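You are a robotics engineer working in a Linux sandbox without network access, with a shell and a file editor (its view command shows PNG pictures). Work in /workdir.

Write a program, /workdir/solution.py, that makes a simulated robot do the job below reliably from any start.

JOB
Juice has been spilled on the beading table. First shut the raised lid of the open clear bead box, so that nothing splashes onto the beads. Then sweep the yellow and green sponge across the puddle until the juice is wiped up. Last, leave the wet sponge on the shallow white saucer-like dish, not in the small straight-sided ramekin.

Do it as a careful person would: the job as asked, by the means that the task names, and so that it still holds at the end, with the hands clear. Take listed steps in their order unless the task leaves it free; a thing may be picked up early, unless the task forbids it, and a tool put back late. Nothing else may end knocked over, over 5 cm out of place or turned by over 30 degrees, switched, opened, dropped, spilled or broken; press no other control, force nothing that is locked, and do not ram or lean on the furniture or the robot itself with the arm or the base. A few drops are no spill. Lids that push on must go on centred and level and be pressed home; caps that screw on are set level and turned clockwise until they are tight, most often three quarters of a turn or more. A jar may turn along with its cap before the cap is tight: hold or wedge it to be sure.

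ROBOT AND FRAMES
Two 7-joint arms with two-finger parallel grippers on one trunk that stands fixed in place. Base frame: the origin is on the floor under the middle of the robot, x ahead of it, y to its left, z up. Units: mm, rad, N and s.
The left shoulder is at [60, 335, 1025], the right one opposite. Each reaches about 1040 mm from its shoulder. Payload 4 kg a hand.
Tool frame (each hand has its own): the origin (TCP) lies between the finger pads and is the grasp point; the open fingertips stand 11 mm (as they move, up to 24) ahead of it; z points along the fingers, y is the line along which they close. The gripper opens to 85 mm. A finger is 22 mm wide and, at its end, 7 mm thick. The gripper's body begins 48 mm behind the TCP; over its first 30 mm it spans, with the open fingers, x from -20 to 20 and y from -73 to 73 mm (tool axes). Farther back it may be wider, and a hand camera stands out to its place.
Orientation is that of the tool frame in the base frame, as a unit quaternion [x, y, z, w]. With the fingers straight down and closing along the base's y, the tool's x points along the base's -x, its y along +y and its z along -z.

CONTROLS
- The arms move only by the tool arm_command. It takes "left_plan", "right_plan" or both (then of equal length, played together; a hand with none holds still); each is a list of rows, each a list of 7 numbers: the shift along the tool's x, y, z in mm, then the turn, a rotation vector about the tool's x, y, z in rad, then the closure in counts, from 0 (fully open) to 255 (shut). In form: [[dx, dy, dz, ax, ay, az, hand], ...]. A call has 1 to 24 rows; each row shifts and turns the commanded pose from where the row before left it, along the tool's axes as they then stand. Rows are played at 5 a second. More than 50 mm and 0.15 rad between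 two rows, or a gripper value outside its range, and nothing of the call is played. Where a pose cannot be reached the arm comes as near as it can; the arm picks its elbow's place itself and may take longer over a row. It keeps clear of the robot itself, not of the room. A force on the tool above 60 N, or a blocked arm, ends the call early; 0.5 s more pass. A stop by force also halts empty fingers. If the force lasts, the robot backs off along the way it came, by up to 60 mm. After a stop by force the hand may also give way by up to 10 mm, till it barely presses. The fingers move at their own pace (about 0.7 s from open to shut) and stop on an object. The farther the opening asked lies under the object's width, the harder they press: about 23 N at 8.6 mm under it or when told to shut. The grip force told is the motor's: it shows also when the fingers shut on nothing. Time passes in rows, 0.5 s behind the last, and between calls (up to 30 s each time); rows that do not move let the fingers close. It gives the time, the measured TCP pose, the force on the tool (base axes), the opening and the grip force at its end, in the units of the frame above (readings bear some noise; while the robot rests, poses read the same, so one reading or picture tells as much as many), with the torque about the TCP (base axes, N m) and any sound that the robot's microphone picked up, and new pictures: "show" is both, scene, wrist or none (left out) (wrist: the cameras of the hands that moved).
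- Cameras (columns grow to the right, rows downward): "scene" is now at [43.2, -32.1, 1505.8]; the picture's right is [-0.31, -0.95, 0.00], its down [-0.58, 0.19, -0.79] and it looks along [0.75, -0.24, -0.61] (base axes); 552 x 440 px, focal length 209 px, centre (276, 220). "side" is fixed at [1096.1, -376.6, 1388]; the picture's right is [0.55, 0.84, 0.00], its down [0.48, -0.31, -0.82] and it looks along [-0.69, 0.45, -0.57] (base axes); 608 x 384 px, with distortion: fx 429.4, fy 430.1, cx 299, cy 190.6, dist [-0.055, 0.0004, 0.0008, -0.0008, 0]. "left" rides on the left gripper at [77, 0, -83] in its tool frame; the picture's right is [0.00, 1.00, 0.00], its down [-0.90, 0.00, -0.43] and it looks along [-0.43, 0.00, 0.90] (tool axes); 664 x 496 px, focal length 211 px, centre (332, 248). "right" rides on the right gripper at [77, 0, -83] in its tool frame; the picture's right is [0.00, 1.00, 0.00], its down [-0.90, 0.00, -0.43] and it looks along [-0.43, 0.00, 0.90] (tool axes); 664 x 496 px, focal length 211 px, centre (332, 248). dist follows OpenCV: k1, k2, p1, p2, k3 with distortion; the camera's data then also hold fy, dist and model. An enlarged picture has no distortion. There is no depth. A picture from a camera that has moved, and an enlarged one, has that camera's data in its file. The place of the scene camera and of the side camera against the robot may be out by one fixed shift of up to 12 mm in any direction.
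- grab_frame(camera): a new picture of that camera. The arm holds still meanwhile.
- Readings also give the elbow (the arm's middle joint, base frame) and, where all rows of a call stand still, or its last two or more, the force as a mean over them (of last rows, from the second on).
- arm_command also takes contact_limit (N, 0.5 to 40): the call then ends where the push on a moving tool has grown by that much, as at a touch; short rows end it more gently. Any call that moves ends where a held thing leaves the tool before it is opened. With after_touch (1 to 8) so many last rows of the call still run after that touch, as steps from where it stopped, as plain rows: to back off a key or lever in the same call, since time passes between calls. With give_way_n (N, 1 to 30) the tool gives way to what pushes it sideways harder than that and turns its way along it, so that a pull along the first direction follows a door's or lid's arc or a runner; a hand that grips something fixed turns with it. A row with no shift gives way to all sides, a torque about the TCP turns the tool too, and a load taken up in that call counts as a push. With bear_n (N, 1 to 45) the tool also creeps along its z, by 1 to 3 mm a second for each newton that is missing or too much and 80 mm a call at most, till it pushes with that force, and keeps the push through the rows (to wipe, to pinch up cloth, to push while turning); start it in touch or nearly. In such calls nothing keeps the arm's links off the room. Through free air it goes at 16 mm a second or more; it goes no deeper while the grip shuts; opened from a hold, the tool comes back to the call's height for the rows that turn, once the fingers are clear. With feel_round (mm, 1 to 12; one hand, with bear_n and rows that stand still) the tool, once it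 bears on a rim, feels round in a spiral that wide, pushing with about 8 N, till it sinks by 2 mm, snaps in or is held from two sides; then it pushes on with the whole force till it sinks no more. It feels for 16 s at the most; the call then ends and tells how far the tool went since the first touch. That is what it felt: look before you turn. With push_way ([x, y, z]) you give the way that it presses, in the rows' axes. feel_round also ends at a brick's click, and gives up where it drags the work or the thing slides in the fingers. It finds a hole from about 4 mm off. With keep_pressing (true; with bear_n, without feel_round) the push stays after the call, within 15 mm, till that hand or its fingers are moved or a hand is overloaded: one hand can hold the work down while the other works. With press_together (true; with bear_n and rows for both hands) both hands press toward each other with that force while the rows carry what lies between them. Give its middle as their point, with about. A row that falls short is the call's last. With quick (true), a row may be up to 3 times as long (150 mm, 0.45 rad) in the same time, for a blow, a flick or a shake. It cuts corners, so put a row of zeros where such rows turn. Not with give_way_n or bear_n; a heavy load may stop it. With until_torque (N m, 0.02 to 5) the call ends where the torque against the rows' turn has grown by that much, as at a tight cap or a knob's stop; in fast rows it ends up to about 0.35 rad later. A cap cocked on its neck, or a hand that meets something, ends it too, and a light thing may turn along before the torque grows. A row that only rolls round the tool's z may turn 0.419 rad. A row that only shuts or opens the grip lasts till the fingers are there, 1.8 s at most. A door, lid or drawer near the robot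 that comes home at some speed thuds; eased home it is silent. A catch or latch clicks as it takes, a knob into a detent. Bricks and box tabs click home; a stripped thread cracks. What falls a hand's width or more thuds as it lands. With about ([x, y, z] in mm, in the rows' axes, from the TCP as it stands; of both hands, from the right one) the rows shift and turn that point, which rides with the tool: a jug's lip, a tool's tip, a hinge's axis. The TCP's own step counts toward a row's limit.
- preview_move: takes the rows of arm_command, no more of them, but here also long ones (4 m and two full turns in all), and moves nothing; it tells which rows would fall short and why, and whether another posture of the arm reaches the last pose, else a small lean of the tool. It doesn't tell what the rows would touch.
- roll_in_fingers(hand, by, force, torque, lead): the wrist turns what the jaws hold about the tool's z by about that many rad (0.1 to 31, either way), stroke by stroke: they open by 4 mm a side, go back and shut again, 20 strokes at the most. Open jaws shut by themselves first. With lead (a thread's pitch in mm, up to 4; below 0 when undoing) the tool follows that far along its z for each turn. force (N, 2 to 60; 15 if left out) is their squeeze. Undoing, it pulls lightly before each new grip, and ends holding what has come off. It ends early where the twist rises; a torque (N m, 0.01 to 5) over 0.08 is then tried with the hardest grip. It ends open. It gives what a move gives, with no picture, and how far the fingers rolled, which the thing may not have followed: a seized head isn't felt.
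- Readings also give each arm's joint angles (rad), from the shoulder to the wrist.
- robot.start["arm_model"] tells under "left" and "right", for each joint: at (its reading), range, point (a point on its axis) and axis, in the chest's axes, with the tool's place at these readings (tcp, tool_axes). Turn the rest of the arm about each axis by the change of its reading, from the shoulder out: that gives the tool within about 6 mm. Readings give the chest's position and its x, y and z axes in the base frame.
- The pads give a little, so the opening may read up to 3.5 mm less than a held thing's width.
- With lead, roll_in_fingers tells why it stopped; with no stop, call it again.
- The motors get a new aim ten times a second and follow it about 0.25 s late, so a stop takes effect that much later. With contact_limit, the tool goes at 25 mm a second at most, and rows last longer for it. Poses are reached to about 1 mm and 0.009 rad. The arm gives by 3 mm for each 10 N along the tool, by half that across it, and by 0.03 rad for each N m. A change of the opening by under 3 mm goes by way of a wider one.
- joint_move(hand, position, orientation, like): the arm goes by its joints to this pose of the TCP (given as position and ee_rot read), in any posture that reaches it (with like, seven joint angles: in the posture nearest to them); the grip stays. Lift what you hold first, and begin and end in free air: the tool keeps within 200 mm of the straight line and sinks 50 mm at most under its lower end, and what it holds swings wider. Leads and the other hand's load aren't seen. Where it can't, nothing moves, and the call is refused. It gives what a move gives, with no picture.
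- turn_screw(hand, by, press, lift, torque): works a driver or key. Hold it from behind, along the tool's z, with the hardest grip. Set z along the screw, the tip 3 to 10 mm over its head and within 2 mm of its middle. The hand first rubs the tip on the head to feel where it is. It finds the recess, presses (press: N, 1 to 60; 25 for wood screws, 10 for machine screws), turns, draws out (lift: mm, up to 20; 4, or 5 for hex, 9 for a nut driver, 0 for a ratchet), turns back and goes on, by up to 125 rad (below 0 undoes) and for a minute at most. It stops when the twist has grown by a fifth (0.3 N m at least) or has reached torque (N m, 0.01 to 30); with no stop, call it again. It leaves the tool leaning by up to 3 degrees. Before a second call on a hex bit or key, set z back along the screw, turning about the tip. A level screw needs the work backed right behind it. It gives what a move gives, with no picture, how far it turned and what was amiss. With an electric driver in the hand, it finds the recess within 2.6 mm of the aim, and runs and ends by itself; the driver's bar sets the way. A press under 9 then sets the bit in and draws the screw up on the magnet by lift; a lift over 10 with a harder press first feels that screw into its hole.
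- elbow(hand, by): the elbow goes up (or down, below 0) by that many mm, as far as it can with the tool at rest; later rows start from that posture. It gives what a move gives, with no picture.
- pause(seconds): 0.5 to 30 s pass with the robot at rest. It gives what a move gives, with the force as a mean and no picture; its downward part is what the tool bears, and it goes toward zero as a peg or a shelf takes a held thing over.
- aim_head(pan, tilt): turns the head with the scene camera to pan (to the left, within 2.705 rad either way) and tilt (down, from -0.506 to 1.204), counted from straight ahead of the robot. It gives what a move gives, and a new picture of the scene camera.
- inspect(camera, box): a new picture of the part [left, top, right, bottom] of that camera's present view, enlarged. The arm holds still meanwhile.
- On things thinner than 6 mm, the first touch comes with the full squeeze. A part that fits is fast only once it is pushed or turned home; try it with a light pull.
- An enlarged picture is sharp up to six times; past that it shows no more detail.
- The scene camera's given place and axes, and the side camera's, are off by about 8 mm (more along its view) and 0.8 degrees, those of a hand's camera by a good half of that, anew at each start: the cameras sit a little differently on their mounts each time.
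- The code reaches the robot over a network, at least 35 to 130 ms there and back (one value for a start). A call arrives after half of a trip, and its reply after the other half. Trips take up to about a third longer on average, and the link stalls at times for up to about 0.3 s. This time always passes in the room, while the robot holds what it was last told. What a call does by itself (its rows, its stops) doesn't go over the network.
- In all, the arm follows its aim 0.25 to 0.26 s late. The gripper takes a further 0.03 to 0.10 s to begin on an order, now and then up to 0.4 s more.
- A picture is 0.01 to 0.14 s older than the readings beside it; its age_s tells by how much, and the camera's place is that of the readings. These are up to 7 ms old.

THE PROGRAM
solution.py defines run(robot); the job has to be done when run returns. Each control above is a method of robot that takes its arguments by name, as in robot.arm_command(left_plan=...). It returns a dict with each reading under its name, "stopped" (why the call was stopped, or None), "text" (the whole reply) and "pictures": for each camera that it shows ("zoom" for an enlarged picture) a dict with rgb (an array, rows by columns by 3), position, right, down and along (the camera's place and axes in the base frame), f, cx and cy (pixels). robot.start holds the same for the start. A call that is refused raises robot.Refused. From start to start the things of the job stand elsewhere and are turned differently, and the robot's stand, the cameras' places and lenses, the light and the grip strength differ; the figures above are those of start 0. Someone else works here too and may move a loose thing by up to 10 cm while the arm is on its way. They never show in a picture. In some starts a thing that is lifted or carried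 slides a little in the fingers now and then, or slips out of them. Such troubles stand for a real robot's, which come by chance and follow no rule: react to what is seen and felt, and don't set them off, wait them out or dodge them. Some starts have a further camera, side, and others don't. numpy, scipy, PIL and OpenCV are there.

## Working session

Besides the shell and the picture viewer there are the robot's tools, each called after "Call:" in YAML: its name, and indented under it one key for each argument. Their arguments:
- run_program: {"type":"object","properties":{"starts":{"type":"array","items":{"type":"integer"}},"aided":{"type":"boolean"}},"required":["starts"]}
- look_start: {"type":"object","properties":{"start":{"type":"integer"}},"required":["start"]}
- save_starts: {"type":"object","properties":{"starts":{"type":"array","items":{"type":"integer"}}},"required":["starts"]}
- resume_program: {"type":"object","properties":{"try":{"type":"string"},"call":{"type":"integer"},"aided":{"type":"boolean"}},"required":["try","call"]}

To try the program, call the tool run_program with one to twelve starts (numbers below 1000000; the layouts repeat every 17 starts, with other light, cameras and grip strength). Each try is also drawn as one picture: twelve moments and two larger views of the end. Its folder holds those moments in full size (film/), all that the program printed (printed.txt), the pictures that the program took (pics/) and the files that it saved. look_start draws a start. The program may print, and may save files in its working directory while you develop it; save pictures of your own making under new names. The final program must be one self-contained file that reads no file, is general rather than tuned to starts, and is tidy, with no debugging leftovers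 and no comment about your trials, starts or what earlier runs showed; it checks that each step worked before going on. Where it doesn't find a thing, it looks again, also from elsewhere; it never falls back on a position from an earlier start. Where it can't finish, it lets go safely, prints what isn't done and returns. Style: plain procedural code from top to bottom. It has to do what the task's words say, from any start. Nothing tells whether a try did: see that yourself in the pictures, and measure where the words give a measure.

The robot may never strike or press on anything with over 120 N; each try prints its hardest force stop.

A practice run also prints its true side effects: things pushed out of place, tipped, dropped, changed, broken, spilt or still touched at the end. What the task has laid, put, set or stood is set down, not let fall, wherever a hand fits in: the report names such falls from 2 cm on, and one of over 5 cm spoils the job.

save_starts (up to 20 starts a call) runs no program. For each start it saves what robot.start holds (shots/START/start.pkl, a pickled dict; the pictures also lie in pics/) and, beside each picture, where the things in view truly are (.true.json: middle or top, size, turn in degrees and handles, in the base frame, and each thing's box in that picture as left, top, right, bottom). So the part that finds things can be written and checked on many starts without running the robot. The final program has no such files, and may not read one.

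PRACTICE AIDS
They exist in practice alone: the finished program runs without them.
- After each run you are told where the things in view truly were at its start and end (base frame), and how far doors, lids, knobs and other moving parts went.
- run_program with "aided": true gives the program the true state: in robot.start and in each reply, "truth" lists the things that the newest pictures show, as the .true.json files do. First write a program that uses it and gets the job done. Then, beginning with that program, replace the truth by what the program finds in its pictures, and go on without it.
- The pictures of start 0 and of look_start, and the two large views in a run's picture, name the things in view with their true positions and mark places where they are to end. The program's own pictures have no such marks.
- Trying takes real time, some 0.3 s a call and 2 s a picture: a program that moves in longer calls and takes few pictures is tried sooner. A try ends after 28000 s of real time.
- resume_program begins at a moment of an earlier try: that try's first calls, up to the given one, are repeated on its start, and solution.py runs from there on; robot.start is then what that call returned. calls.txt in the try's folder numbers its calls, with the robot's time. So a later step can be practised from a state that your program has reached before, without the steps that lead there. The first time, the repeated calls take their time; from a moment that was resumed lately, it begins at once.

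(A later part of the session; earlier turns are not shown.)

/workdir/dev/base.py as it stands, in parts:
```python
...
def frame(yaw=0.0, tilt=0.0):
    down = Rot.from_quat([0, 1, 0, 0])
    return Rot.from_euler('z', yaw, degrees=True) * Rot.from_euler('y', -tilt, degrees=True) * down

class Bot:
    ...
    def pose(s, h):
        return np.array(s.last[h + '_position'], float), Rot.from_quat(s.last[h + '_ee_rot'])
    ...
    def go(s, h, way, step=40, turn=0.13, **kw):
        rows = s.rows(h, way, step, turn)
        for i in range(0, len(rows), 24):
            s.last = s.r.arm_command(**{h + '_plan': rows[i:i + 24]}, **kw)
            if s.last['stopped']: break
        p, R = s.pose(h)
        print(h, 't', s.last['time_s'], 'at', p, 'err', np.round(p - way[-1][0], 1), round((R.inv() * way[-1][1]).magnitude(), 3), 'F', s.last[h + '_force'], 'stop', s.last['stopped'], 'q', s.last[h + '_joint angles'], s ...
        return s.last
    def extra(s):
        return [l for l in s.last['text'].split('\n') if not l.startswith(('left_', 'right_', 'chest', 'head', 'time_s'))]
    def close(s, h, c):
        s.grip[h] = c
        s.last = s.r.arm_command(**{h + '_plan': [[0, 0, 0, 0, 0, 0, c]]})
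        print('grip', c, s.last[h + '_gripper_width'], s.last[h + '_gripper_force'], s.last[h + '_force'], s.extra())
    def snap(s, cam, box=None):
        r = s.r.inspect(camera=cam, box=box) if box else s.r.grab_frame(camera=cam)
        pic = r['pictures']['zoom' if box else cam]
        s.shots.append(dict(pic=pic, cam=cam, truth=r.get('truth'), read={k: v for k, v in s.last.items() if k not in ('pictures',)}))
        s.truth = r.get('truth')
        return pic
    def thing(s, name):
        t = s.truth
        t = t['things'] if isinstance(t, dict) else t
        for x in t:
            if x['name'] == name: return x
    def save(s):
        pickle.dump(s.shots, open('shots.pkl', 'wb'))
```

```bash
cd /workdir/runs/003_start9; sed -e 's/\["[lr][a-z]* joints allow[^"]*"/[/' -e 's/q \[[^]]*\]//' -e 's/the force on the tool changed.*got/FORCE/' printed.txt | cut -c1-260 | head -22; cat > /workdir/dev/mont.py <<'EOF'
import sys, cv2, numpy as np, glob, os
def mont(files, cols, w, out):
    ims = []
    h = int(w * 0.75)
    for f in files:
        im = cv2.imread(f); s = min(w / im.shape[1], h / im.shape[0])
        im = cv2.resize(im, None, fx=s, fy=s, interpolation=cv2.INTER_AREA)
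        o = np.zeros((h, w, 3), np.uint8); o[:im.shape[0], :im.shape[1]] = im[:h, :w]
        cv2.putText(o, os.path.basename(f)[:-4], (4, 16), 0, 0.5, (0, 0, 255), 1); ims.append(o)
    while len(ims) % cols: ims.append(np.zeros_like(ims[0]))
    cv2.imwrite(out, np.vstack([np.hstack(ims[i:i + cols]) for i in range(0, len(ims), cols)]))
if __name__ == '__main__':
    mont(sys.argv[3:], int(sys.argv[1]), int(sys.argv[2]), '/tmp/a.png')
EOF
ls pics/*.png | tr '\n' ' '; python3 /workdir/dev/mont.py 4 440 $(ls pics/*.png | grep -v 000_)
```

```text
right t 1.8 at [ 380.  -300.  1098.9] err [ 0.   0.  -1.1] 0.002 F [-0.1, 0.4, 0.2] stop None  []
left t 5.3 at [760.6  -3.  915.1] err [ 0.6 -1.3 -0.3] 0.004 F [-0.4, 0.5, -0.4] stop None  []
left t 10.1 at [759.  206.  841.1] err [-1.   1.1  0.1] 0.006 F [-0.7, -1.1, 1.1] stop None  [, 'heard: click']
{'name': 'far bead box lid', 'centre': [821.0, 160.0, 778.0], 'handles': [[751.0, 249.0, 776.0]], 'moves': 'turns', 'axis': [1.0, 0.0, 0.0], 'pivot': [821.0, 72.0, 777.0], 'now': -0.0, 'shut_open': [0.0, 115.0]}
left t 12.6 at [760.1 211.3 805.8] err [ 0.1 -0.9 15.4] 0.008 F [-0.4, 0.1, -0.5] stop stopped in row 7 (left hand): FORCE"]
{'name': 'far bead box lid', 'centre': [821.0, 160.0, 778.0], 'handles': [[751.0, 249.0, 776.0]], 'moves': 'turns', 'axis': [1.0, 0.0, 0.0], 'pivot': [821.0, 72.0, 777.0], 'now': -0.0, 'shut_open': [0.0, 115.0]}
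left t 14.3 at [760.7 212.1 806. ] err [ 0.6  0.8 15.2] 0.005 F [0.0, 0.1, 1.4] stop stopped in row 5 (left hand): FORCE"]
{'name': 'far bead box lid', 'centre': [821.0, 160.0, 778.0], 'handles': [[751.0, 249.0, 776.0]], 'moves': 'turns', 'axis': [1.0, 0.0, 0.0], 'pivot': [821.0, 72.0, 777.0], 'now': -0.0, 'shut_open': [0.0, 115.0]}
left t 17.9 at [ 400.   300.5 1102.1] err [0.  0.5 2.1] 0.003 F [-0.2, 0.5, 0.4] stop None  []
yaw -35.463364241540596
right t 20.3 at [563.  -42.8 949.8] err [ 1.   0.2 -0.2] 0.004 F [0.2, 0.5, 0.0] stop None  []
right t 21.7 at [561.2 -42.5 800.6] err [-0.8  0.5  0.6] 0.004 F [0.3, 0.1, 0.4] stop None  []
right t 23.6 at [561.3 -43.9 769.4] err [-0.7 -0.9 -0.6] 0.007 F [-1.1, -0.3, 0.6] stop None  []
grip 255 18.6 30.3 [-1.3, 0.1, 8.9] []
{'name': 'sponge', 'centre': [564.0, -43.0, 757.0], 'corners': [[615.0, -47.0, 750.0], [550.0, 6.0, 746.0], [513.0, -47.0, 747.0], [582.0, -90.0, 752.0]], 'top_z': 775.0}
right t 28.5 at [732.5 -20.8 784.2] err [ 1.5 -4.8 -0.8] 0.01 F [1.2, -1.9, 6.2] stop None  []
{'name': 'sponge', 'centre': [738.0, -3.0, 757.0], 'corners': [[781.0, -37.0, 753.0], [785.0, 25.0, 744.0], [695.0, 27.0, 769.0], [693.0, -34.0, 744.0]], 'top_z': 779.0}
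right t 29.8 at [736.  -21.  783.6] err [ 5.  -5.  28.6] 0.018 F [0.1, -1.0, 4.7] stop stopped in row 3 (right hand): FORCE"]
{'name': 'sponge', 'centre': [740.0, -3.0, 756.0], 'corners': [[784.0, -35.0, 751.0], [785.0, 27.0, 743.0], [695.0, 26.0, 744.0], [695.0, -35.0, 745.0]], 'top_z': 778.0}
right t 32.5 at [ 729.8 -111.2  781.2] err [-1.2  4.8 -2.4] 0.015 F [0.2, 3.4, 5.7] stop None  []
{'name': 'sponge', 'centre': [737.0, -87.0, 759.0], 'corners': [[786.0, -62.0, 754.0], [698.0, -48.0, 759.0], [689.0, -112.0, 765.0], [776.0, -123.0, 745.0]], 'top_z': 784.0}
right t 34.6 at [579.3 -91.9 897.8] err [-0.5 -0.7 -3.4] 0.013 F [0.4, 0.1, -0.6] stop None  []
pics/000_left.png pics/000_right.png pics/000_scene.png pics/000_side.png pics/005_left.png pics/008_left.png pics/009_side.png pics/011_left.png pics/015_right.png pics/019_right.png pics/020_side.png pics/022_right.png pics/024_right.png pics/027_right.png pics/028_side.png pics/030_right.png pics/031_side.png pics/033_right.png pics/034_zoom.png pics/038_right.png pics/041_right.png pics/042_zoom.png 
```

View /tmp/a.png

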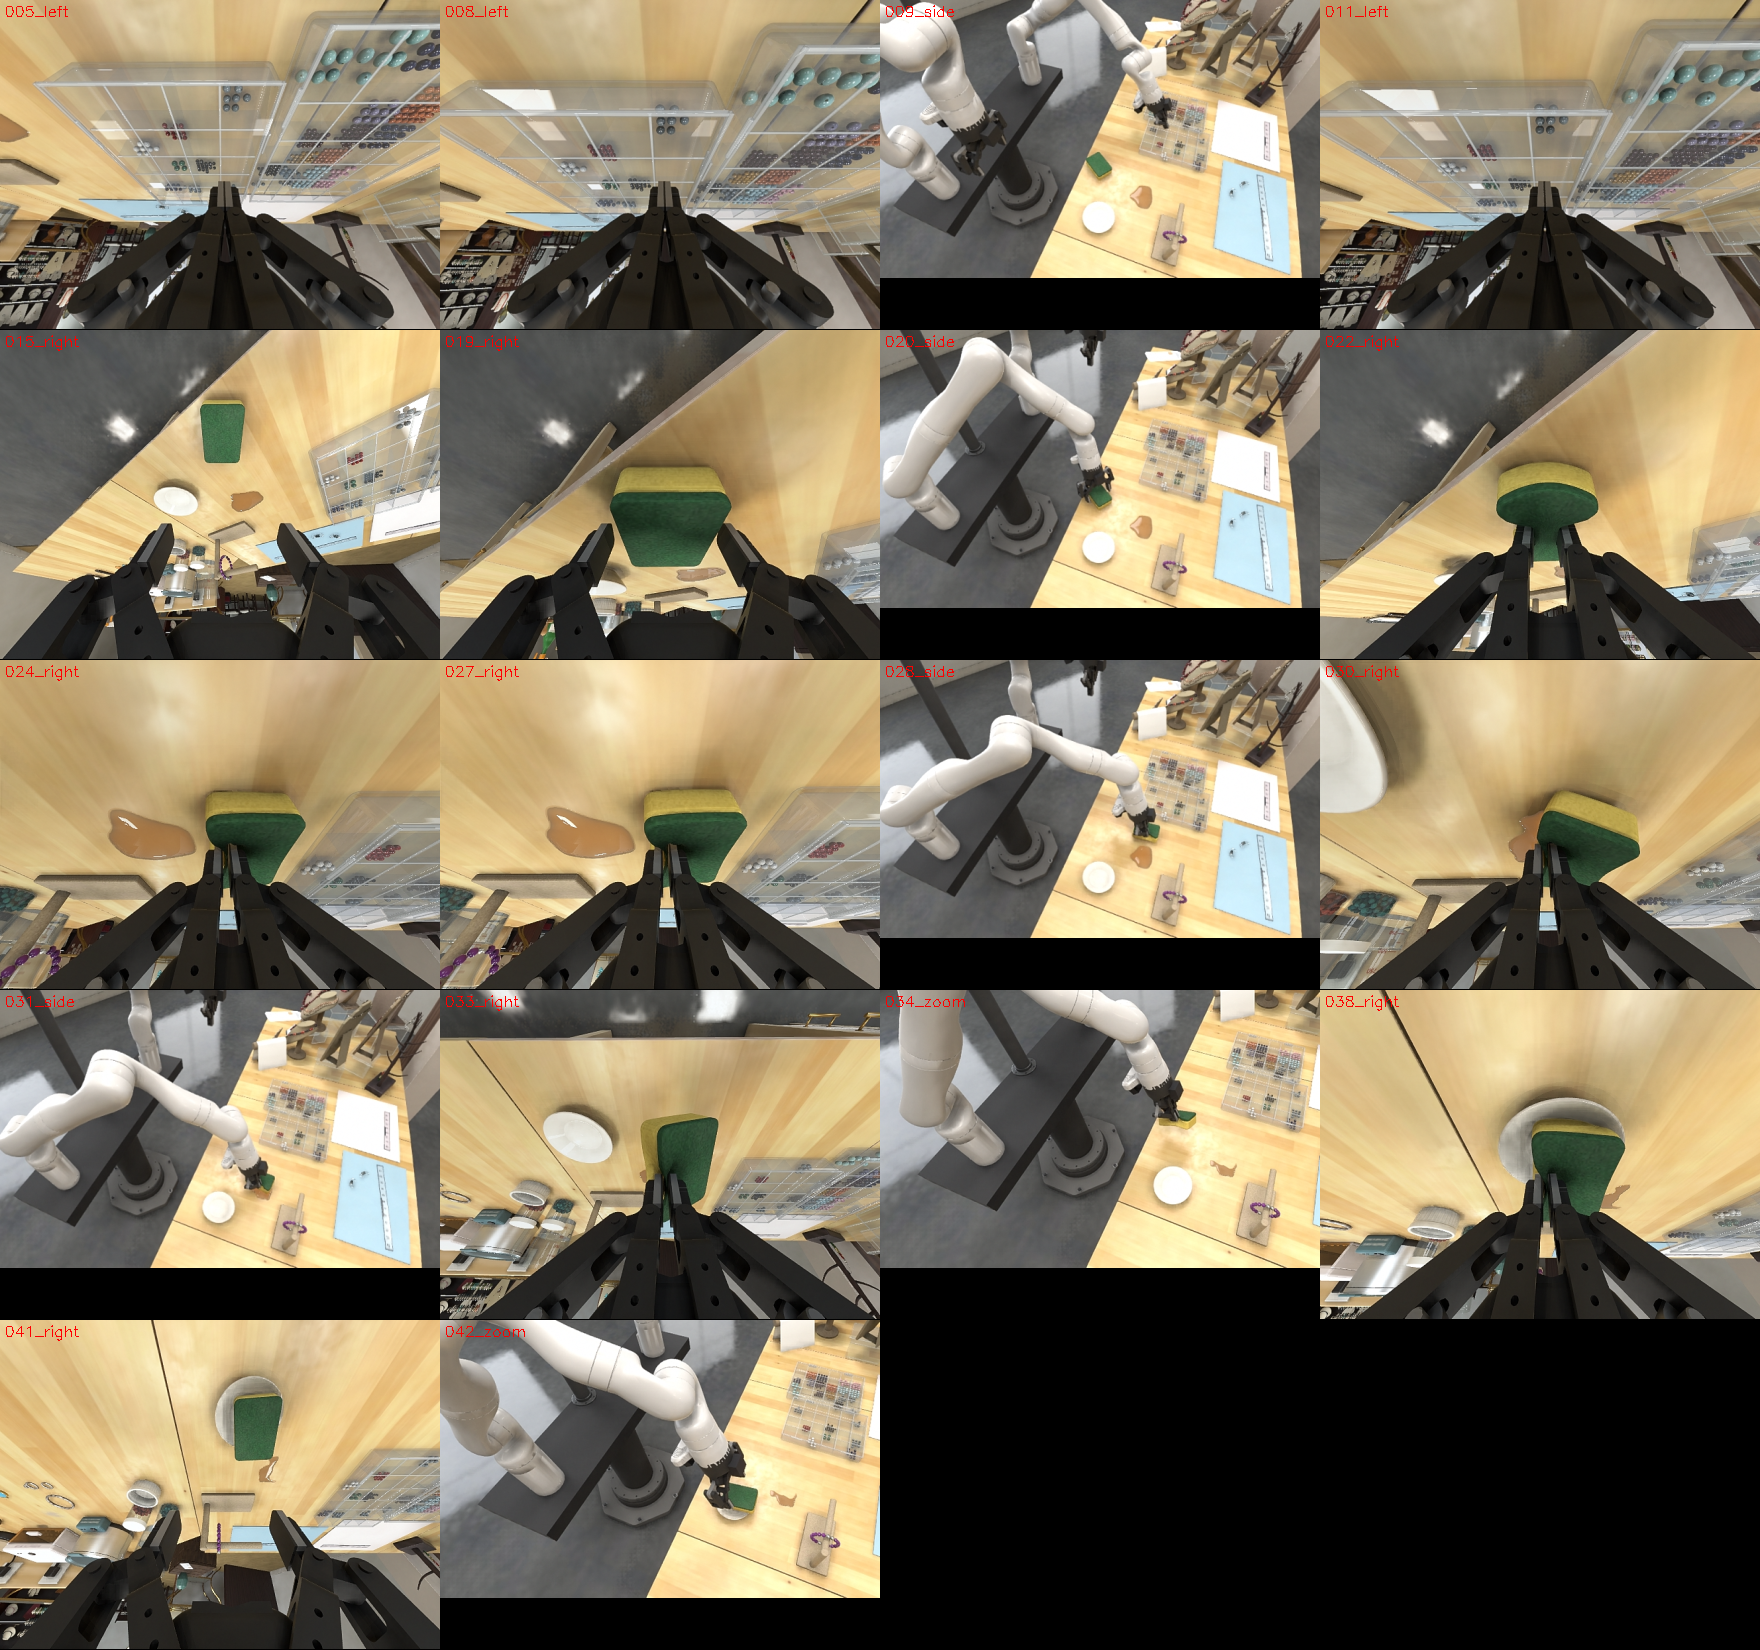

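```bash
cd /workdir && python3 - <<'EOF'
s=open('dev/base.py').read()
s=s.replace("""'F', s.last[h + '_force'], 'stop', s.last['stopped'], 'q', s.last[h + '_joint angles'], s.extra())""","""'F', s.last[h + '_force'], 'w', s.last[h + '_gripper_width'], s.last[h + '_gripper_force'], 'STOP' if s.last['stopped'] else '', s.extra())""")
s=s.replace("""if not l.startswith(('left_', 'right_', 'chest', 'head', 'time_s'))]""","""if not l.startswith(('left', 'right', 'chest', 'head', 'time_s')) and 'as much as was asked' not in l]""")
open('dev/base.py','w').write(s)
EOF
cat > dev/e3.py <<'EOF'
def run(robot):
    b = Bot(robot)
    b.truth = robot.start['truth']
    lid = b.thing('far bead box lid'); P = np.array(lid['pivot'])
    sp = b.thing('sponge'); dish = np.array(b.thing('repair dish')['centre'])
    b.go('right', [([380, -300, 1100], frame(0, 0))])
    b.grip['left'] = 255
    R = frame(0, 30); z = R.apply([0, 0, 1])
    x = P[0] - 50
    def at(a, r=140, off=9):
        a = np.radians(a)
        return np.array([x, P[1] + r * np.cos(a) - off * np.sin(a), P[2] + r * np.sin(a) + off * np.cos(a)]) - 22 * z
    b.go('left', [(at(118) + [0, 0, 120], R), (at(118), R)])
    b.go('left', [(at(a), R) for a in range(110, 59, -5)], step=15)
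    for a in (50, 40, 30, 22, 16):
        b.go('left', [(at(a), R)], step=15)
        b.snap('left'); print(a, b.thing('far bead box lid')['now'])
    p, _ = b.pose('left')
    b.go('left', [(p + [0, 0, 100], R), ([400, 300, 1100], frame())])
    c = np.array(sp['corners'])[:, :2]
    e = max([c[1] - c[0], c[2] - c[1]], key=np.linalg.norm)
    S = np.array(sp['centre'])
    if e @ (S[:2] - [60, -335]) < 0: e = -e
    yaw = np.degrees(np.arctan2(e[1], e[0])); print('yaw', yaw)
    R = frame(yaw, 20)
    def rel():
        b.snap('right'); t = b.thing('sponge'); print('   rel', np.array(t['centre']) - b.pose('right')[0], t['top_z'], t['corners'])
    S = S + [*(7 * e / np.linalg.norm(e) * -0.5), 0]
    b.go('right', [([S[0], S[1], 950], R), ([S[0], S[1], 800], R)])
    b.go('right', [([S[0], S[1], 768], R)], step=10, contact_limit=5)
    for c in (70, 85, 100, 115, 130):
        b.close('right', c)
    rel()
    Q = np.array([P[0] - 90, P[1] - 158])
    R = frame(0, 20)
    b.go('right', [([S[0], S[1], 790], frame(yaw, 20))]); rel()
    b.go('right', [([Q[0]-100, Q[1]+60, 790], R), ([Q[0], Q[1] + 60, 790], R)], step=20); rel()
    b.go('right', [([Q[0], Q[1] + 60, 760], R)], step=3, contact_limit=2); rel()
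    way = [float(v) for v in R.inv().apply([0, 0, -1])]
    for k in range(4):
        p, _ = b.pose('right')
        b.go('right', [([Q[0], Q[1] + (-40, 50)[k % 2], p[2]], R)], step=10, bear_n=3, push_way=way); rel()
        b.snap('side', [150, 150, 500, 384])
    p, _ = b.pose('right')
    b.go('right', [(p + [0, 0, 30], R), (p + [-100, 0, 30], R)]); rel()
    b.snap('side', [150, 150, 500, 384])
    b.save()
EOF
cat dev/base.py dev/e3.py > solution.py
```

```text
(no output)
```

Call:
run_program:
  starts: [9]
  aided: true

```text
start 9: the program ran to its end; ended at 47 s after 43 calls; force stops 0; side effects: sponge is still touched; picture: runs/004_start9/film.png
truly, at the start (base frame, mm): far bead box lid middle [821.0, 55.0, 864.0], turned to 100.0 degrees (shut 0.0, open 115.0); sponge middle [562.0, -43.0, 756.0]; repair dish middle [632.0, -234.0, 752.0], turned -108.0 degrees
truly, at the end (base frame, mm): far bead box lid middle [821.0, 160.0, 778.0], turned to -0.0 degrees (shut 0.0, open 115.0); sponge middle [635.0, -37.0, 781.0]; repair dish middle [632.0, -234.0, 752.0], turned -108.0 degrees; white bead middle [784.0, 91.0, 748.0], turned 145.0 degrees; white bead middle [795.0, 81.0, 748.0], turned -142.0 degrees; white bead middle [785.0, 101.0, 748.0], turned 150.0 degrees; white bead middle [794.0, 91.0, 748.0], turned -179.0 degrees; white bead middle [805.0, 81.0, 748.0], turned -39.0 degrees; red bead middle [753.0, 135.0, 747.0], turned -76.0 degrees; white bead middle [795.0, 101.0, 748.0], turned -32.0 degrees; white bead middle [804.0, 91.0, 748.0], turned 102.0 degrees; red bead middle [767.0, 135.0, 747.0], turned -116.0 degrees; white bead middle [794.0, 110.0, 748.0], turned -148.0 degrees; red bead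 middle [767.0, 142.0, 747.0], turned 71.0 degrees; red bead middle [774.0, 141.0, 747.0], turned -10.0 degrees; grey bead middle [709.0, 207.0, 748.0], turned 8.0 degrees
truly, parts that move: far bead box lid turns from 0 (shut) to 115 (open) degrees: 100 at the start, -0 to 100 on the way, -0 at the end; near bead box lid turns from 0 (shut) to 115 (open) degrees: -0 at the start, -0 to -0 on the way, -0 at the end; table top drawer slides from 0 (shut) to 305 (open) mm: 0 at the start, 0 to 0 on the way, 0 at the end
.3 204.6 843.4] err [0.3 0.5 0.1] 0.004 F [-0.9, 0.2, 0.0] w 0.0 26.6  []
16 -0.0
left t 16.9 at [ 399.2  300.2 1100.1] err [-0.8  0.2  0.1] 0.006 F [0.1, -0.3, -0.2] w 0.0 26.6  []
yaw -35.463364241540596
right t 20.2 at [558.4 -40.7 800.1] err [-0.7  0.3  0.1] 0.005 F [0.0, 0.2, 0.1] w 85.2 0.0  []
right t 22.1 at [560.  -40.8 769.5] err [0.9 0.2 1.5] 0.008 F [0.2, 0.6, -0.3] w 85.2 0.1  []
grip 70 60.3 2.7 [-0.1, -0.1, 1.7] []
grip 85 57.9 3.6 [-1.2, -0.3, 2.9] []
grip 100 53.3 5.2 [-1.2, 0.5, 3.1] []
grip 115 48.5 7.2 [-1.1, -0.6, 4.3] []
grip 130 44.2 7.6 [-1.2, 0.7, 4.3] []
   rel [  2.8  -2.4 -15.3] 772.0 [[616.0, -44.0, 757.0], [545.0, 7.0, 744.0], [510.0, -43.0, 744.0], [581.0, -93.0, 743.0]]
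right t 29.2 at [558.9 -41.6 787. ] err [-0.2 -0.6 -3. ] 0.004 F [0.1, -0.4, -1.2] w 44.1 6.2  []
   rel [  3.1  -2.4 -19. ] 785.0 [[616.0, -44.0, 756.0], [546.0, 7.0, 756.0], [509.0, -44.0, 755.0], [579.0, -95.0, 755.0]]
right t 31.9 at [731.  -27.1 790.2] err [ 0.  -1.1  0.2] 0.007 F [0.3, 0.1, -0.2] w 43.7 6.3  []
   rel [  4.    0.1 -19.2] 789.0 [[778.0, -59.0, 758.0], [779.0, 4.0, 759.0], [692.0, 5.0, 759.0], [692.0, -58.0, 758.0]]
right t 34.2 at [731.9 -25.8 775.1] err [ 0.9  0.2 15.1] 0.004 F [-0.7, -0.3, 1.3] w 44.0 6.6 STOP []
   rel [  4.1  -0.2 -18.1] 773.0 [[779.0, -57.0, 744.0], [780.0, 5.0, 744.0], [693.0, 6.0, 744.0], [692.0, -57.0, 744.0]]
right t 37.1 at [ 730.  -125.4  772.6] err [-1.   0.6 -2.5] 0.006 F [0.4, 1.8, 3.7] w 44.0 6.4  []
   rel [  5.    1.4 -16.6] 773.0 [[778.0, -155.0, 769.0], [778.0, -93.0, 745.0], [691.0, -93.0, 744.0], [691.0, -154.0, 769.0]]
right t 39.6 at [732.3 -40.9 772.5] err [ 1.3 -4.9 -0.1] 0.007 F [0.3, -0.6, 3.0] w 44.0 6.9  []
   rel [  4.7  -1.1 -16.5] 773.0 [[780.0, -74.0, 744.0], [781.0, -12.0, 769.0], [693.0, -12.0, 769.0], [693.0, -74.0, 744.0]]
right t 42.2 at [ 730.5 -121.8  772.5] err [-0.5  4.2  0. ] 0.004 F [-0.4, 2.2, 3.5] w 44.0 7.3  []
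   rel [  4.5   0.8 -16.5] 773.0 [[778.0, -151.0, 769.0], [778.0, -90.0, 744.0], [691.0, -89.0, 744.0], [691.0, -151.0, 769.0]]
right t 44.7 at [731.5 -41.  772.7] err [ 0.5 -5.   0.2] 0.005 F [0.3, -2.0, 1.6] w 44.0 6.7  []
   rel [  4.5  -1.  -16.7] 772.0 [[779.0, -73.0, 744.0], [780.0, -12.0, 769.0], [692.0, -12.0, 759.0], [692.0, -73.0, 744.0]]
right t 46.4 at [630.3 -37.4 801.5] err [-1.2  3.6 -1.2] 0.006 F [-0.1, -0.9, -0.2] w 43.5 5.8  []
   rel [  4.7   0.4 -19.5] 800.0 [[678.0, -68.0, 769.0], [678.0, -6.0, 770.0], [592.0, -6.0, 770.0], [592.0, -69.0, 769.0]]
```

```bash
cd /workdir/runs/$(ls /workdir/runs | tail -1); cut -c1-200 printed.txt | head -40;  python3 /workdir/dev/mont.py 4 400 $(ls pics/*.png | grep -v -e 000_ -e left)
```

```text
right t 1.7 at [ 379.4 -300.  1098.8] err [-0.6  0.  -1.2] 0.002 F [-0.2, 0.6, 0.1] w 85.2 0.1  []
left t 5.3 at [760.5  -2.2 915.3] err [ 0.5 -0.5 -0.1] 0.005 F [-0.4, 0.5, -0.5] w 0.0 26.4  []
left t 8.2 at [760.2 134.7 921.9] err [0.2 0.5 0.1] 0.006 F [0.0, -0.6, -0.5] w 0.0 26.5  []
left t 9.2 at [759.7 154.8 907.8] err [-0.3 -0.3 -1.3] 0.004 F [-0.4, 0.1, 0.7] w 0.0 27.0  []
50 -0.0
left t 10.5 at [760.4 173.8 894.1] err [0.4 0.3 1.2] 0.007 F [0.8, 0.5, -0.5] w 0.0 26.2  []
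40 -0.0
left t 11.5 at [759.2 188.1 873.7] err [-0.8 -0.6 -0.1] 0.004 F [0.7, 0.3, 1.3] w 0.0 26.7  []
30 -0.0
left t 12.6 at [760.6 198.7 856.7] err [ 0.6  0.3 -0.1] 0.006 F [-0.7, -0.2, -0.3] w 0.0 26.7  []
22 -0.0
left t 13.4 at [760.3 204.6 843.4] err [0.3 0.5 0.1] 0.004 F [-0.9, 0.2, 0.0] w 0.0 26.6  []
16 -0.0
left t 16.9 at [ 399.2  300.2 1100.1] err [-0.8  0.2  0.1] 0.006 F [0.1, -0.3, -0.2] w 0.0 26.6  []
yaw -35.463364241540596
right t 20.2 at [558.4 -40.7 800.1] err [-0.7  0.3  0.1] 0.005 F [0.0, 0.2, 0.1] w 85.2 0.0  []
right t 22.1 at [560.  -40.8 769.5] err [0.9 0.2 1.5] 0.008 F [0.2, 0.6, -0.3] w 85.2 0.1  []
grip 70 60.3 2.7 [-0.1, -0.1, 1.7] []
grip 85 57.9 3.6 [-1.2, -0.3, 2.9] []
grip 100 53.3 5.2 [-1.2, 0.5, 3.1] []
grip 115 48.5 7.2 [-1.1, -0.6, 4.3] []
grip 130 44.2 7.6 [-1.2, 0.7, 4.3] []
   rel [  2.8  -2.4 -15.3] 772.0 [[616.0, -44.0, 757.0], [545.0, 7.0, 744.0], [510.0, -43.0, 744.0], [581.0, -93.0, 743.0]]
right t 29.2 at [558.9 -41.6 787. ] err [-0.2 -0.6 -3. ] 0.004 F [0.1, -0.4, -1.2] w 44.1 6.2  []
   rel [  3.1  -2.4 -19. ] 785.0 [[616.0, -44.0, 756.0], [546.0, 7.0, 756.0], [509.0, -44.0, 755.0], [579.0, -95.0, 755.0]]
right t 31.9 at [731.  -27.1 790.2] err [ 0.  -1.1  0.2] 0.007 F [0.3, 0.1, -0.2] w 43.7 6.3  []
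   rel [  4.    0.1 -19.2] 789.0 [[778.0, -59.0, 758.0], [779.0, 4.0, 759.0], [692.0, 5.0, 759.0], [692.0, -58.0, 758.0]]
right t 34.2 at [731.9 -25.8 775.1] err [ 0.9  0.2 15.1] 0.004 F [-0.7, -0.3, 1.3] w 44.0 6.6 STOP []
   rel [  4.1  -0.2 -18.1] 773.0 [[779.0, -57.0, 744.0], [780.0, 5.0, 744.0], [693.0, 6.0, 744.0], [692.0, -57.0, 744.0]]
right t 37.1 at [ 730.  -125.4  772.6] err [-1.   0.6 -2.5] 0.006 F [0.4, 1.8, 3.7] w 44.0 6.4  []
   rel [  5.    1.4 -16.6] 773.0 [[778.0, -155.0, 769.0], [778.0, -93.0, 745.0], [691.0, -93.0, 744.0], [691.0, -154.0, 769.0]]
right t 39.6 at [732.3 -40.9 772.5] err [ 1.3 -4.9 -0.1] 0.007 F [0.3, -0.6, 3.0] w 44.0 6.9  []
   rel [  4.7  -1.1 -16.5] 773.0 [[780.0, -74.0, 744.0], [781.0, -12.0, 769.0], [693.0, -12.0, 769.0], [693.0, -74.0, 744.0]]
right t 42.2 at [ 730.5 -121.8  772.5] err [-0.5  4.2  0. ] 0.004 F [-0.4, 2.2, 3.5] w 44.0 7.3  []
   rel [  4.5   0.8 -16.5] 773.0 [[778.0, -151.0, 769.0], [778.0, -90.0, 744.0], [691.0, -89.0, 744.0], [691.0, -151.0, 769.0]]
right t 44.7 at [731.5 -41.  772.7] err [ 0.5 -5.   0.2] 0.005 F [0.3, -2.0, 1.6] w 44.0 6.7  []
   rel [  4.5  -1.  -16.7] 772.0 [[779.0, -73.0, 744.0], [780.0, -12.0, 769.0], [692.0, -12.0, 759.0], [692.0, -73.0, 744.0]]
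right t 46.4 at [630.3 -37.4 801.5] err [-1.2  3.6 -1.2] 0.006 F [-0.1, -0.9, -0.2] w 43.5 5.8  []
   rel [  4.7   0.4 -19.5] 800.0 [[678.0, -68.0, 769.0], [678.0, -6.0, 770.0], [592.0, -6.0, 770.0], [592.0, -69.0, 769.0]]
```

View /tmp/a.png

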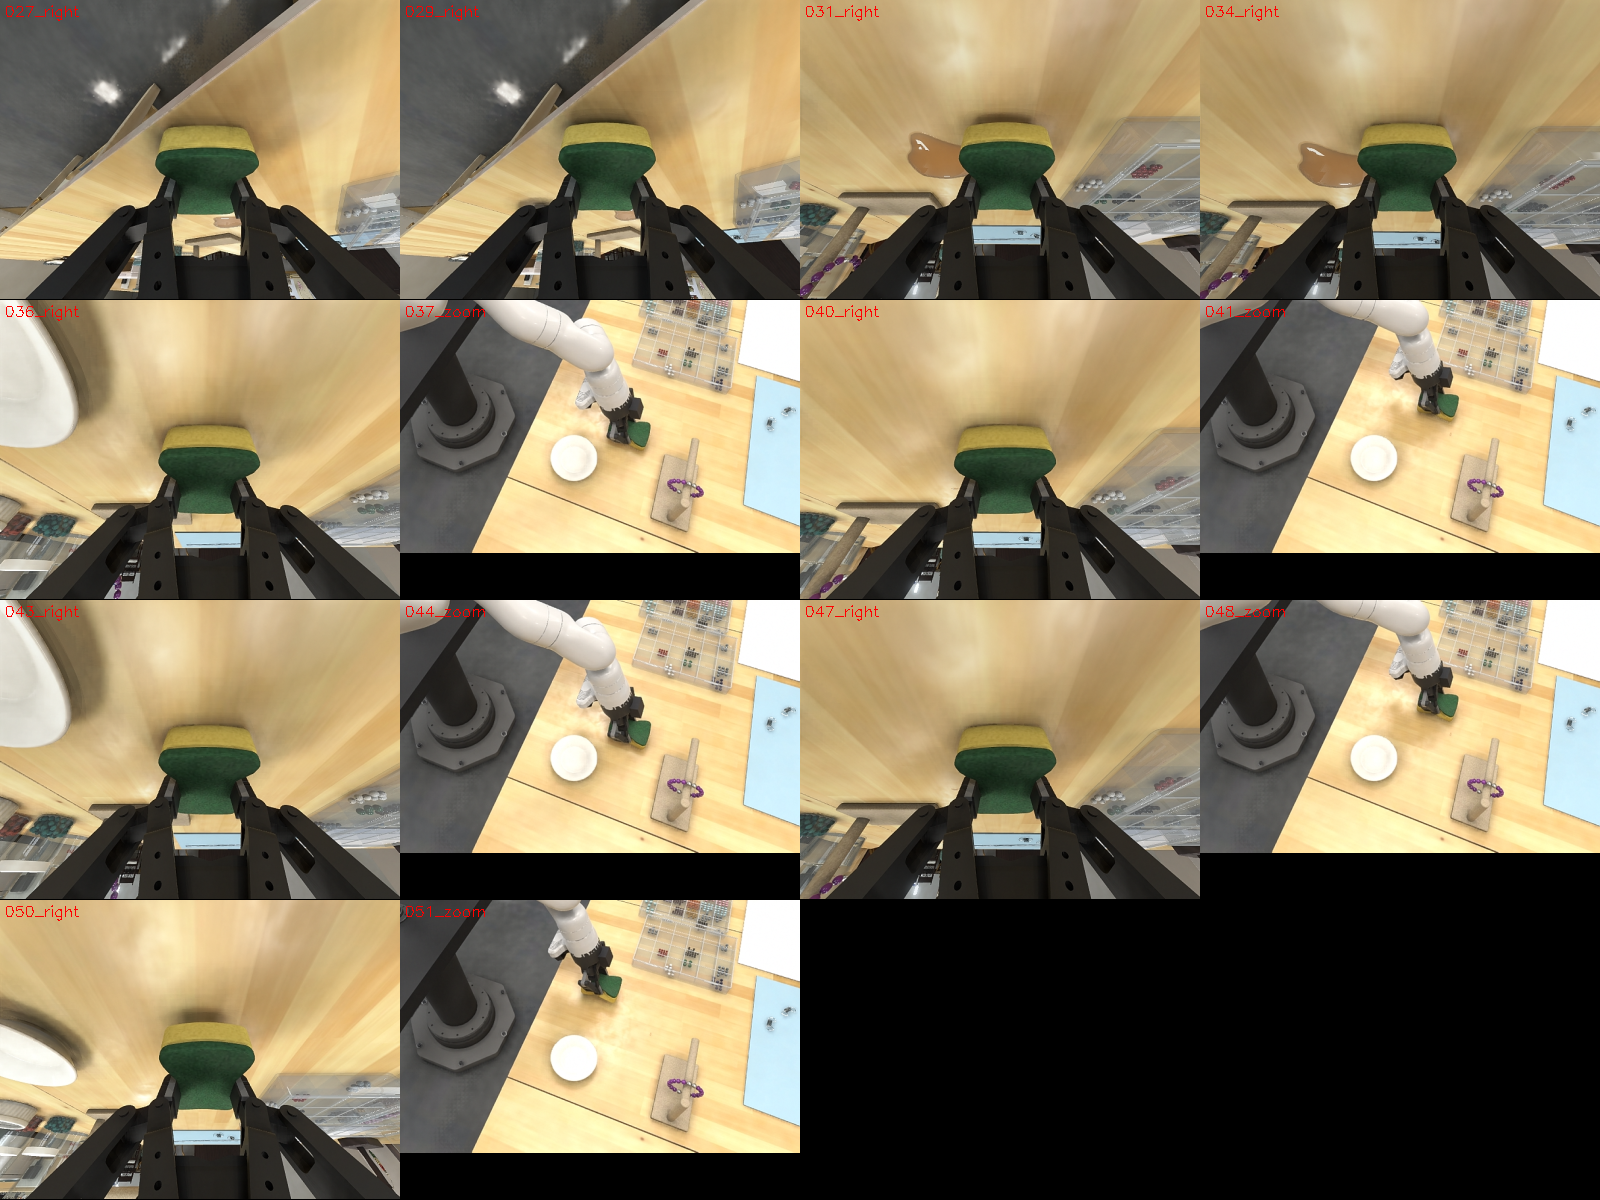

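```bash
cd /workdir && cat > dev/e4.py <<'EOF'
def away(yaw=0.0, tilt=0.0, roll=0.0):
    return Rot.from_euler('z', yaw, degrees=True) * Rot.from_euler('x', -roll, degrees=True) * Rot.from_euler('y', -tilt, degrees=True) * Rot.from_quat([1, 0, 0, 0])

def run(robot):
    b = Bot(robot)
    b.truth = robot.start['truth']
    lid = b.thing('far bead box lid'); P = np.array(lid['pivot'])
    sp = b.thing('sponge'); dish = np.array(b.thing('repair dish')['centre'])
    mount = {}
    for h in ('left', 'right'):
        p, R = b.pose(h); c = robot.start['pictures'][h]
        mount[h] = (R.inv().apply(c['position'] - p), R.inv().apply([c['right'], c['down'], c['along']]))
    print(mount)
    def cam_at(h, c, R): return (np.array(c) - R.apply(mount[h][0]), R)
    def tag(t): b.shots[-1]['tag'] = t
    def zoom(h, pts, t):
        p, R = b.pose(h)
        v = (np.array(pts) - p - R.apply(mount[h][0])) @ R.apply(mount[h][1]).T
        uv = v[:, :2] / v[:, 2:] * 211.1 + [332, 248]
        lo = np.clip(uv.min(0), 0, [640, 470]); hi = np.clip(uv.max(0), lo + 20, [664, 496])
        b.snap(h, [int(lo[0]), int(lo[1]), int(hi[0]), int(hi[1])]); tag(t)
    def cube(c, hx, hy, z0, z1): return [[c[0] + i * hx, c[1] + j * hy, z] for i in (-1, 1) for j in (-1, 1) for z in (z0, z1)]
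    for h, s in (('left', 1), ('right', -1)):
        b.go(h, [([420, s * 280, 1140], frame())])
    for h, s in (('left', -1), ('right', 1)):
        b.last = robot.arm_command(**{h + '_plan': [[0, 0, 0, 0, 0, s * np.pi / 8, 0]] * 8})
    O = [141, 0, 523, 285]
    boxpts = cube([P[0], P[1] + 70], 160, 140, 740, 780) + cube([P[0], P[1] - 20], 150, 30, 960, 960)
    b.go('right', [cam_at('right', [620, -230, 1250], away(0, 15))]); b.snap('right', O); tag('R1')
    b.go('left', [cam_at('left', [620, 260, 1250], away(0, 15))]); b.snap('left', O); tag('L1')
    zoom('left', boxpts, 'L1z')
    b.go('left', [cam_at('left', [620, 60, 1250], away(0, 15))]); b.snap('left', O); tag('L2')
    b.go('left', [cam_at('left', [P[0] - 60, P[1] + 60, 1230], away(0, 20))]); zoom('left', boxpts, 'L3z')
    T = 50
    def at(a, back=0, gap=55):
        roll = np.clip((90 - a) * 0.5, -10, 40)
        R = away(0, T, roll); ar = np.radians(a)
        w = np.clip((70 - a) / 40, 0, 1)
        tip = np.array([P[0] - 131 + 28 - back, P[1] + 140 * np.cos(ar), P[2] + 140 * np.sin(ar)])
        return tip - R.apply([0, -w * (gap / 2 + 3), 19]), R
    p0, R0 = at(100)
    b.go('left', [(p0 - R0.apply([0, 0, 110]), R0)]); b.snap('left'); tag('pre')
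    b.go('left', [(p0, R0)], step=15); b.snap('left'); tag('in'); print(b.thing('far bead box lid')['now'])
    b.grip['left'] = 95
    for angs in (range(95, 59, -5), range(55, 29, -5), (25, 20, 15, 11, 8)):
        b.go('left', [at(a) for a in angs], step=15); b.snap('left'); tag('arc'); print(angs[-1], b.thing('far bead box lid'), b.last['left_joint angles'], b.last['left_elbow'])
    b.snap('side'); tag('side')
    b.go('left', [at(8, 60)], step=5); b.snap('left'); tag('out'); print(b.thing('far bead box lid'))
    p, R = b.pose('left')
    b.go('left', [(p + [0, 0, 60], R)])
    b.grip['left'] = 255
    R = away(0, 30); tip = np.array([P[0] - 60, P[1] + 150, 779])
    b.go('left', [(tip + [0, 0, 70] - R.apply([0, 0, 24]), R), (tip + [0, 0, 25] - R.apply([0, 0, 24]), R)])
    b.go('left', [(tip - [0, 0, 15] - R.apply([0, 0, 24]), R)], step=4, contact_limit=6)
    p, R = b.pose('left'); b.go('left', [(p + [0, 0, 60], R)])
    b.grip['left'] = 0
    b.go('left', [cam_at('left', [P[0] - 60, P[1] + 60, 1230], away(0, 20))]); zoom('left', boxpts, 'L4z'); print(b.thing('far bead box lid'))
    b.go('left', [([380, 380, 1150], away())])
    c = np.array(sp['corners'])[:, :2]
    e = max([c[1] - c[0], c[2] - c[1]], key=np.linalg.norm)
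    S = np.array(sp['centre'])
    if e @ (S[:2] - [60, -335]) < 0: e = -e
    yaw = np.degrees(np.arctan2(e[1], e[0])); print('yaw', yaw)
    Q = np.array([P[0] - 90, P[1] - 158])
    b.go('right', [cam_at('right', [Q[0] - 30, Q[1], 1070], away(0, 20))]); zoom('right', cube(Q, 120, 140, 740, 740), 'puddle')
    R = away(yaw, 20)
    b.go('right', [([S[0], S[1], 950], R), ([S[0], S[1], 830], R)]); b.snap('right'); tag('hover'); print(b.last['right_joint angles'])
    b.snap('side'); tag('side')
    b.go('right', [([S[0], S[1], 950], R)])
    b.save()
EOF
cat dev/base.py dev/e4.py > solution.py
```

```text
(no output)
```

Call:
run_program:
  starts: [10,6]
  aided: true

```text
start 10: the program ran to its end; ended at 52 s after 39 calls; force stops 0; side effects: sponge was laid on the spill, not wiped over it; picture: runs/005_start10/film.png
truly, at the start (base frame, mm): far bead box lid middle [821.0, 55.0, 864.0], turned to 100.0 degrees (shut 0.0, open 115.0); sponge middle [547.0, 158.0, 756.0]; repair dish middle [586.0, -217.0, 752.0], turned -116.0 degrees; aqua bead middle [686.0, 285.0, 749.0], turned 71.0 degrees; aqua bead middle [673.0, 326.0, 749.0], turned -109.0 degrees; aqua bead middle [685.0, 312.0, 749.0], turned 0.0 degrees
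truly, at the end (base frame, mm): far bead box lid middle [822.0, 159.0, 778.0], turned to -0.0 degrees (shut 0.0, open 115.0); sponge middle [547.0, 158.0, 756.0]; repair dish middle [586.0, -217.0, 752.0], turned -116.0 degrees; grey bead middle [709.0, 206.0, 748.0], turned 1.0 degrees; grey bead middle [710.0, 217.0, 748.0], turned 113.0 degrees; grey bead middle [720.0, 207.0, 748.0], turned 38.0 degrees; grey bead middle [719.0, 216.0, 748.0], turned 140.0 degrees; grey bead middle [719.0, 226.0, 748.0], turned -55.0 degrees; aqua bead middle [686.0, 285.0, 749.0], turned 71.0 degrees; aqua bead middle [699.0, 271.0, 749.0], turned -119.0 degrees; grey bead middle [730.0, 207.0, 748.0], turned 5.0 degrees; grey bead middle [730.0, 216.0, 748.0], turned -25.0 degrees; aqua bead middle [685.0, 297.0, 749.0], turned -35.0 degrees; aqua bead middle [700.0, 285.0, 749.0], turned 91.0 degrees; aqua bead middle [698.0, 296.0, 749.0], turned 44.0 degrees; aqua bead middle [685.0, 312.0, 749.0], turned 0.0 degrees
truly, parts that move: far bead box lid turns from 0 (shut) to 115 (open) degrees: 100 at the start, -0 to 100 on the way, -0 at the end; near bead box lid turns from 0 (shut) to 115 (open) degrees: -0 at the start, -0 to -0 on the way, -0 at the end
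 [821.0, 97.0, 862.0], 'handles': [[751.0, 126.0, 945.0]], 'moves': 'turns', 'axis': [1.0, 0.0, 0.0], 'pivot': [821.0, 72.0, 777.0], 'now': 72.5, 'shut_open': [0.0, 115.0]} [1.044, 0.969, 1.187, 1.932, -2.196, 0.716, 1.281] [245.5, 30.9, 1260.9]
left t 26.8 at [703.2 175.4 873.7] err [-0.2  2.5  0.9] 0.01 F [0.8, -0.8, -0.7] w 53.1 0.1  []
30 {'name': 'far bead box lid', 'centre': [821.0, 142.0, 831.0], 'handles': [[751.0, 214.0, 882.0]], 'moves': 'turns', 'axis': [1.0, 0.0, 0.0], 'pivot': [821.0, 72.0, 777.0], 'now': 36.8, 'shut_open': [0.0, 115.0]} [0.808, 1.03, 1.079, 2.011, -2.365, 1.066, 1.377] [317.4, 76.1, 1236.6]
left t 28.4 at [702.3 193.5 827.1] err [-1.1 -1.6  1.7] 0.004 F [-0.8, 0.5, 0.2] w 53.1 0.1  []
8 {'name': 'far bead box lid', 'centre': [822.0, 155.0, 806.0], 'handles': [[751.0, 239.0, 831.0]], 'moves': 'turns', 'axis': [1.0, 0.0, 0.0], 'pivot': [822.0, 71.0, 777.0], 'now': 18.1, 'shut_open': [0.0, 115.0]} [0.637, 1.154, 0.946, 2.023, -2.506, 1.312, 1.424] [375.4, 104.5, 1188.4]
left t 31.7 at [643.2 193.7 823.7] err [-0.2 -1.4 -1.7] 0.003 F [-0.3, -0.1, -0.2] w 53.1 0.1  ['heard: click']
{'name': 'far bead box lid', 'centre': [822.0, 159.0, 778.0], 'handles': [[751.0, 247.0, 776.0]], 'moves': 'turns', 'axis': [1.0, 0.01, 0.0], 'pivot': [822.0, 71.0, 777.0], 'now': -0.0, 'shut_open': [0.0, 115.0]}
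left t 32.9 at [642.3 193.  883. ] err [-0.9 -0.7 -0.7] 0.005 F [0.1, 0.4, -0.3] w 53.1 0.1  []
left t 35.3 at [748.9 223.4 823.2] err [-0.1  1.4 -1.6] 0.003 F [0.2, 0.1, -1.1] w 0.0 29.7  []
left t 37.5 at [749.8 222.3 805.9] err [ 0.8  0.3 21.1] 0.005 F [-0.9, -0.7, 1.2] w 0.0 28.3 STOP []
left t 38.6 at [749.8 224.8 865.9] err [0.  2.5 0. ] 0.003 F [0.1, -0.3, -0.5] w 0.0 29.1  []
left t 40.6 at [ 718.5  129.6 1127.6] err [ 1.4 -2.9  1.6] 0.005 F [0.0, 0.6, -0.8] w 85.3 0.1  []
{'name': 'far bead box lid', 'centre': [822.0, 159.0, 778.0], 'handles': [[751.0, 247.0, 776.0]], 'moves': 'turns', 'axis': [1.0, 0.01, 0.0], 'pivot': [822.0, 71.0, 777.0], 'now': -0.0, 'shut_open': [0.0, 115.0]}
left t 43.6 at [ 381.4  380.8 1149.1] err [ 1.4  0.8 -0.9] 0.003 F [-1.2, -0.6, 0.1] w 85.3 0.1  []
yaw 106.20902492780799
right t 45.6 at [656.2 -87.1 965.1] err [-0.5 -1.4 -0.4] 0.003 F [-0.2, -1.1, 0.4] w 85.3 0.0  []
right t 50.0 at [546.6 156.4 828.8] err [-0.4 -1.6 -1.2] 0.003 F [0.7, -0.1, -0.5] w 85.3 0.1  []
[0.85, 1.047, 0.531, 0.988, -0.859, 1.206, 1.606]
right t 51.5 at [547.7 158.3 951.7] err [0.7 0.3 1.7] 0.003 F [0.1, 0.2, -0.6] w 85.3 0.0  []

start 6: the program ran to its end; ended at 54 s after 39 calls; force stops 0; side effects: sponge was laid on the spill, not wiped over it; picture: runs/005_start6/film.png
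truly, at the start (base frame, mm): far bead box lid middle [871.0, 5.0, 864.0], turned to 100.0 degrees (shut 0.0, open 115.0); sponge middle [664.0, -62.0, 756.0]; repair dish middle [798.0, -314.0, 752.0], turned 80.0 degrees
truly, at the end (base frame, mm): far bead box lid middle [871.0, 110.0, 778.0], turned to -0.0 degrees (shut 0.0, open 115.0); sponge middle [664.0, -62.0, 756.0]; repair dish middle [798.0, -314.0, 752.0], turned 80.0 degrees; white bead middle [855.0, 41.0, 748.0], turned 102.0 degrees; grey bead middle [760.0, 157.0, 748.0], turned 6.0 degrees; grey bead middle [770.0, 158.0, 748.0], turned 39.0 degrees; grey bead middle [780.0, 157.0, 748.0], turned 9.0 degrees; grey bead middle [760.0, 168.0, 748.0], turned 111.0 degrees; grey bead middle [770.0, 167.0, 748.0], turned 136.0 degrees; green bead middle [880.0, 76.0, 749.0], turned -64.0 degrees; grey bead middle [780.0, 167.0, 748.0], turned -12.0 degrees; grey bead middle [769.0, 177.0, 748.0], turned -52.0 degrees; green bead middle [879.0, 88.0, 749.0], turned -81.0 degrees; far bead box middle [871.0, 109.0, 758.0], turned -90.0 degrees; green bead middle [894.0, 76.0, 749.0], turned 25.0 degrees; green bead middle [894.0, 89.0, 749.0], turned -111.0 degrees
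truly, parts that move: far bead box lid turns from 0 (shut) to 115 (open) degrees: 100 at the start, -0 to 100 on the way, -0 at the end
 [871.0, 46.0, 862.0], 'handles': [[801.0, 74.0, 946.0]], 'moves': 'turns', 'axis': [1.0, 0.0, 0.0], 'pivot': [871.0, 22.0, 777.0], 'now': 73.3, 'shut_open': [0.0, 115.0]} [1.0, 0.988, 1.077, 1.686, -2.011, 0.539, 1.037] [259.7, 35.4, 1250.2]
left t 27.9 at [755.2 123.6 873.8] err [1.8 0.7 1. ] 0.007 F [-0.5, -0.5, -0.7] w 53.4 0.4  []
30 {'name': 'far bead box lid', 'centre': [871.0, 91.0, 832.0], 'handles': [[801.0, 162.0, 885.0]], 'moves': 'turns', 'axis': [1.0, 0.0, 0.0], 'pivot': [871.0, 22.0, 777.0], 'now': 37.9, 'shut_open': [0.0, 115.0]} [0.843, 1.073, 1.04, 1.806, -2.368, 0.89, 1.234] [313.7, 57.3, 1219.5]
left t 29.8 at [752.2 146.1 824.7] err [-1.2  1.  -0.7] 0.002 F [-0.6, -0.6, 0.8] w 53.4 0.4  []
8 {'name': 'far bead box lid', 'centre': [871.0, 106.0, 804.0], 'handles': [[801.0, 191.0, 829.0]], 'moves': 'turns', 'axis': [1.0, 0.0, 0.0], 'pivot': [872.0, 21.0, 777.0], 'now': 17.2, 'shut_open': [0.0, 115.0]} [0.695, 1.182, 0.937, 1.836, -2.524, 1.136, 1.302] [365.7, 87.8, 1180.6]
left t 33.1 at [693.5 143.8 824.9] err [ 0.1 -1.3 -0.5] 0.002 F [0.9, -0.6, -0.3] w 53.4 0.0  ['heard: click']
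{'name': 'far bead box lid', 'centre': [871.0, 110.0, 778.0], 'handles': [[801.0, 198.0, 776.0]], 'moves': 'turns', 'axis': [1.0, 0.0, 0.0], 'pivot': [871.0, 21.0, 777.0], 'now': -0.0, 'shut_open': [0.0, 115.0]}
left t 34.3 at [694.1 143.9 883.8] err [ 0.6  0.1 -1.1] 0.002 F [0.6, 0.1, -0.2] w 53.4 0.0  []
left t 36.5 at [798.1 172.5 827.7] err [-0.9  0.5  2.9] 0.002 F [-0.3, 0.3, 0.8] w 0.0 30.4  []
left t 38.8 at [799.  173.1 805.8] err [ 0.   1.1 21. ] 0.003 F [-1.2, 0.0, 0.2] w 0.0 28.0 STOP []
left t 39.8 at [796.4 173.3 864.4] err [-2.6  0.2 -1.4] 0.003 F [1.3, 0.1, 0.0] w 0.0 30.3  []
left t 42.9 at [ 777.    92.5 1087.6] err [  9.3  10.4 -38.1] 0.033 F [0.9, -0.5, -1.0] w 84.7 0.1  []
{'name': 'far bead box lid', 'centre': [871.0, 110.0, 778.0], 'handles': [[801.0, 198.0, 776.0]], 'moves': 'turns', 'axis': [1.0, 0.0, 0.0], 'pivot': [872.0, 21.0, 777.0], 'now': -0.0, 'shut_open': [0.0, 115.0]}
left t 47.1 at [ 376.9  381.5 1146.7] err [-3.1  1.5 -3.3] 0.011 F [0.7, -0.6, -0.1] w 84.7 0.2  []
yaw -34.57419147411522
right t 49.2 at [ 707.7 -138.9  962.8] err [ 0.2 -3.2 -2.5] 0.001 F [-0.1, -0.7, 0.9] w 85.2 0.2  []
right t 51.6 at [664.1 -58.2 832.4] err [0.1 3.8 2.4] 0.005 F [1.0, 0.3, 0.6] w 85.2 0.1  []
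[1.061, 1.244, 1.335, 1.168, -0.988, 1.199, -0.597]
right t 53.8 at [663.4 -63.9 949.4] err [-0.6 -1.9 -0.6] 0.004 F [-0.8, -0.8, -0.3] w 85.2 0.0  []
```

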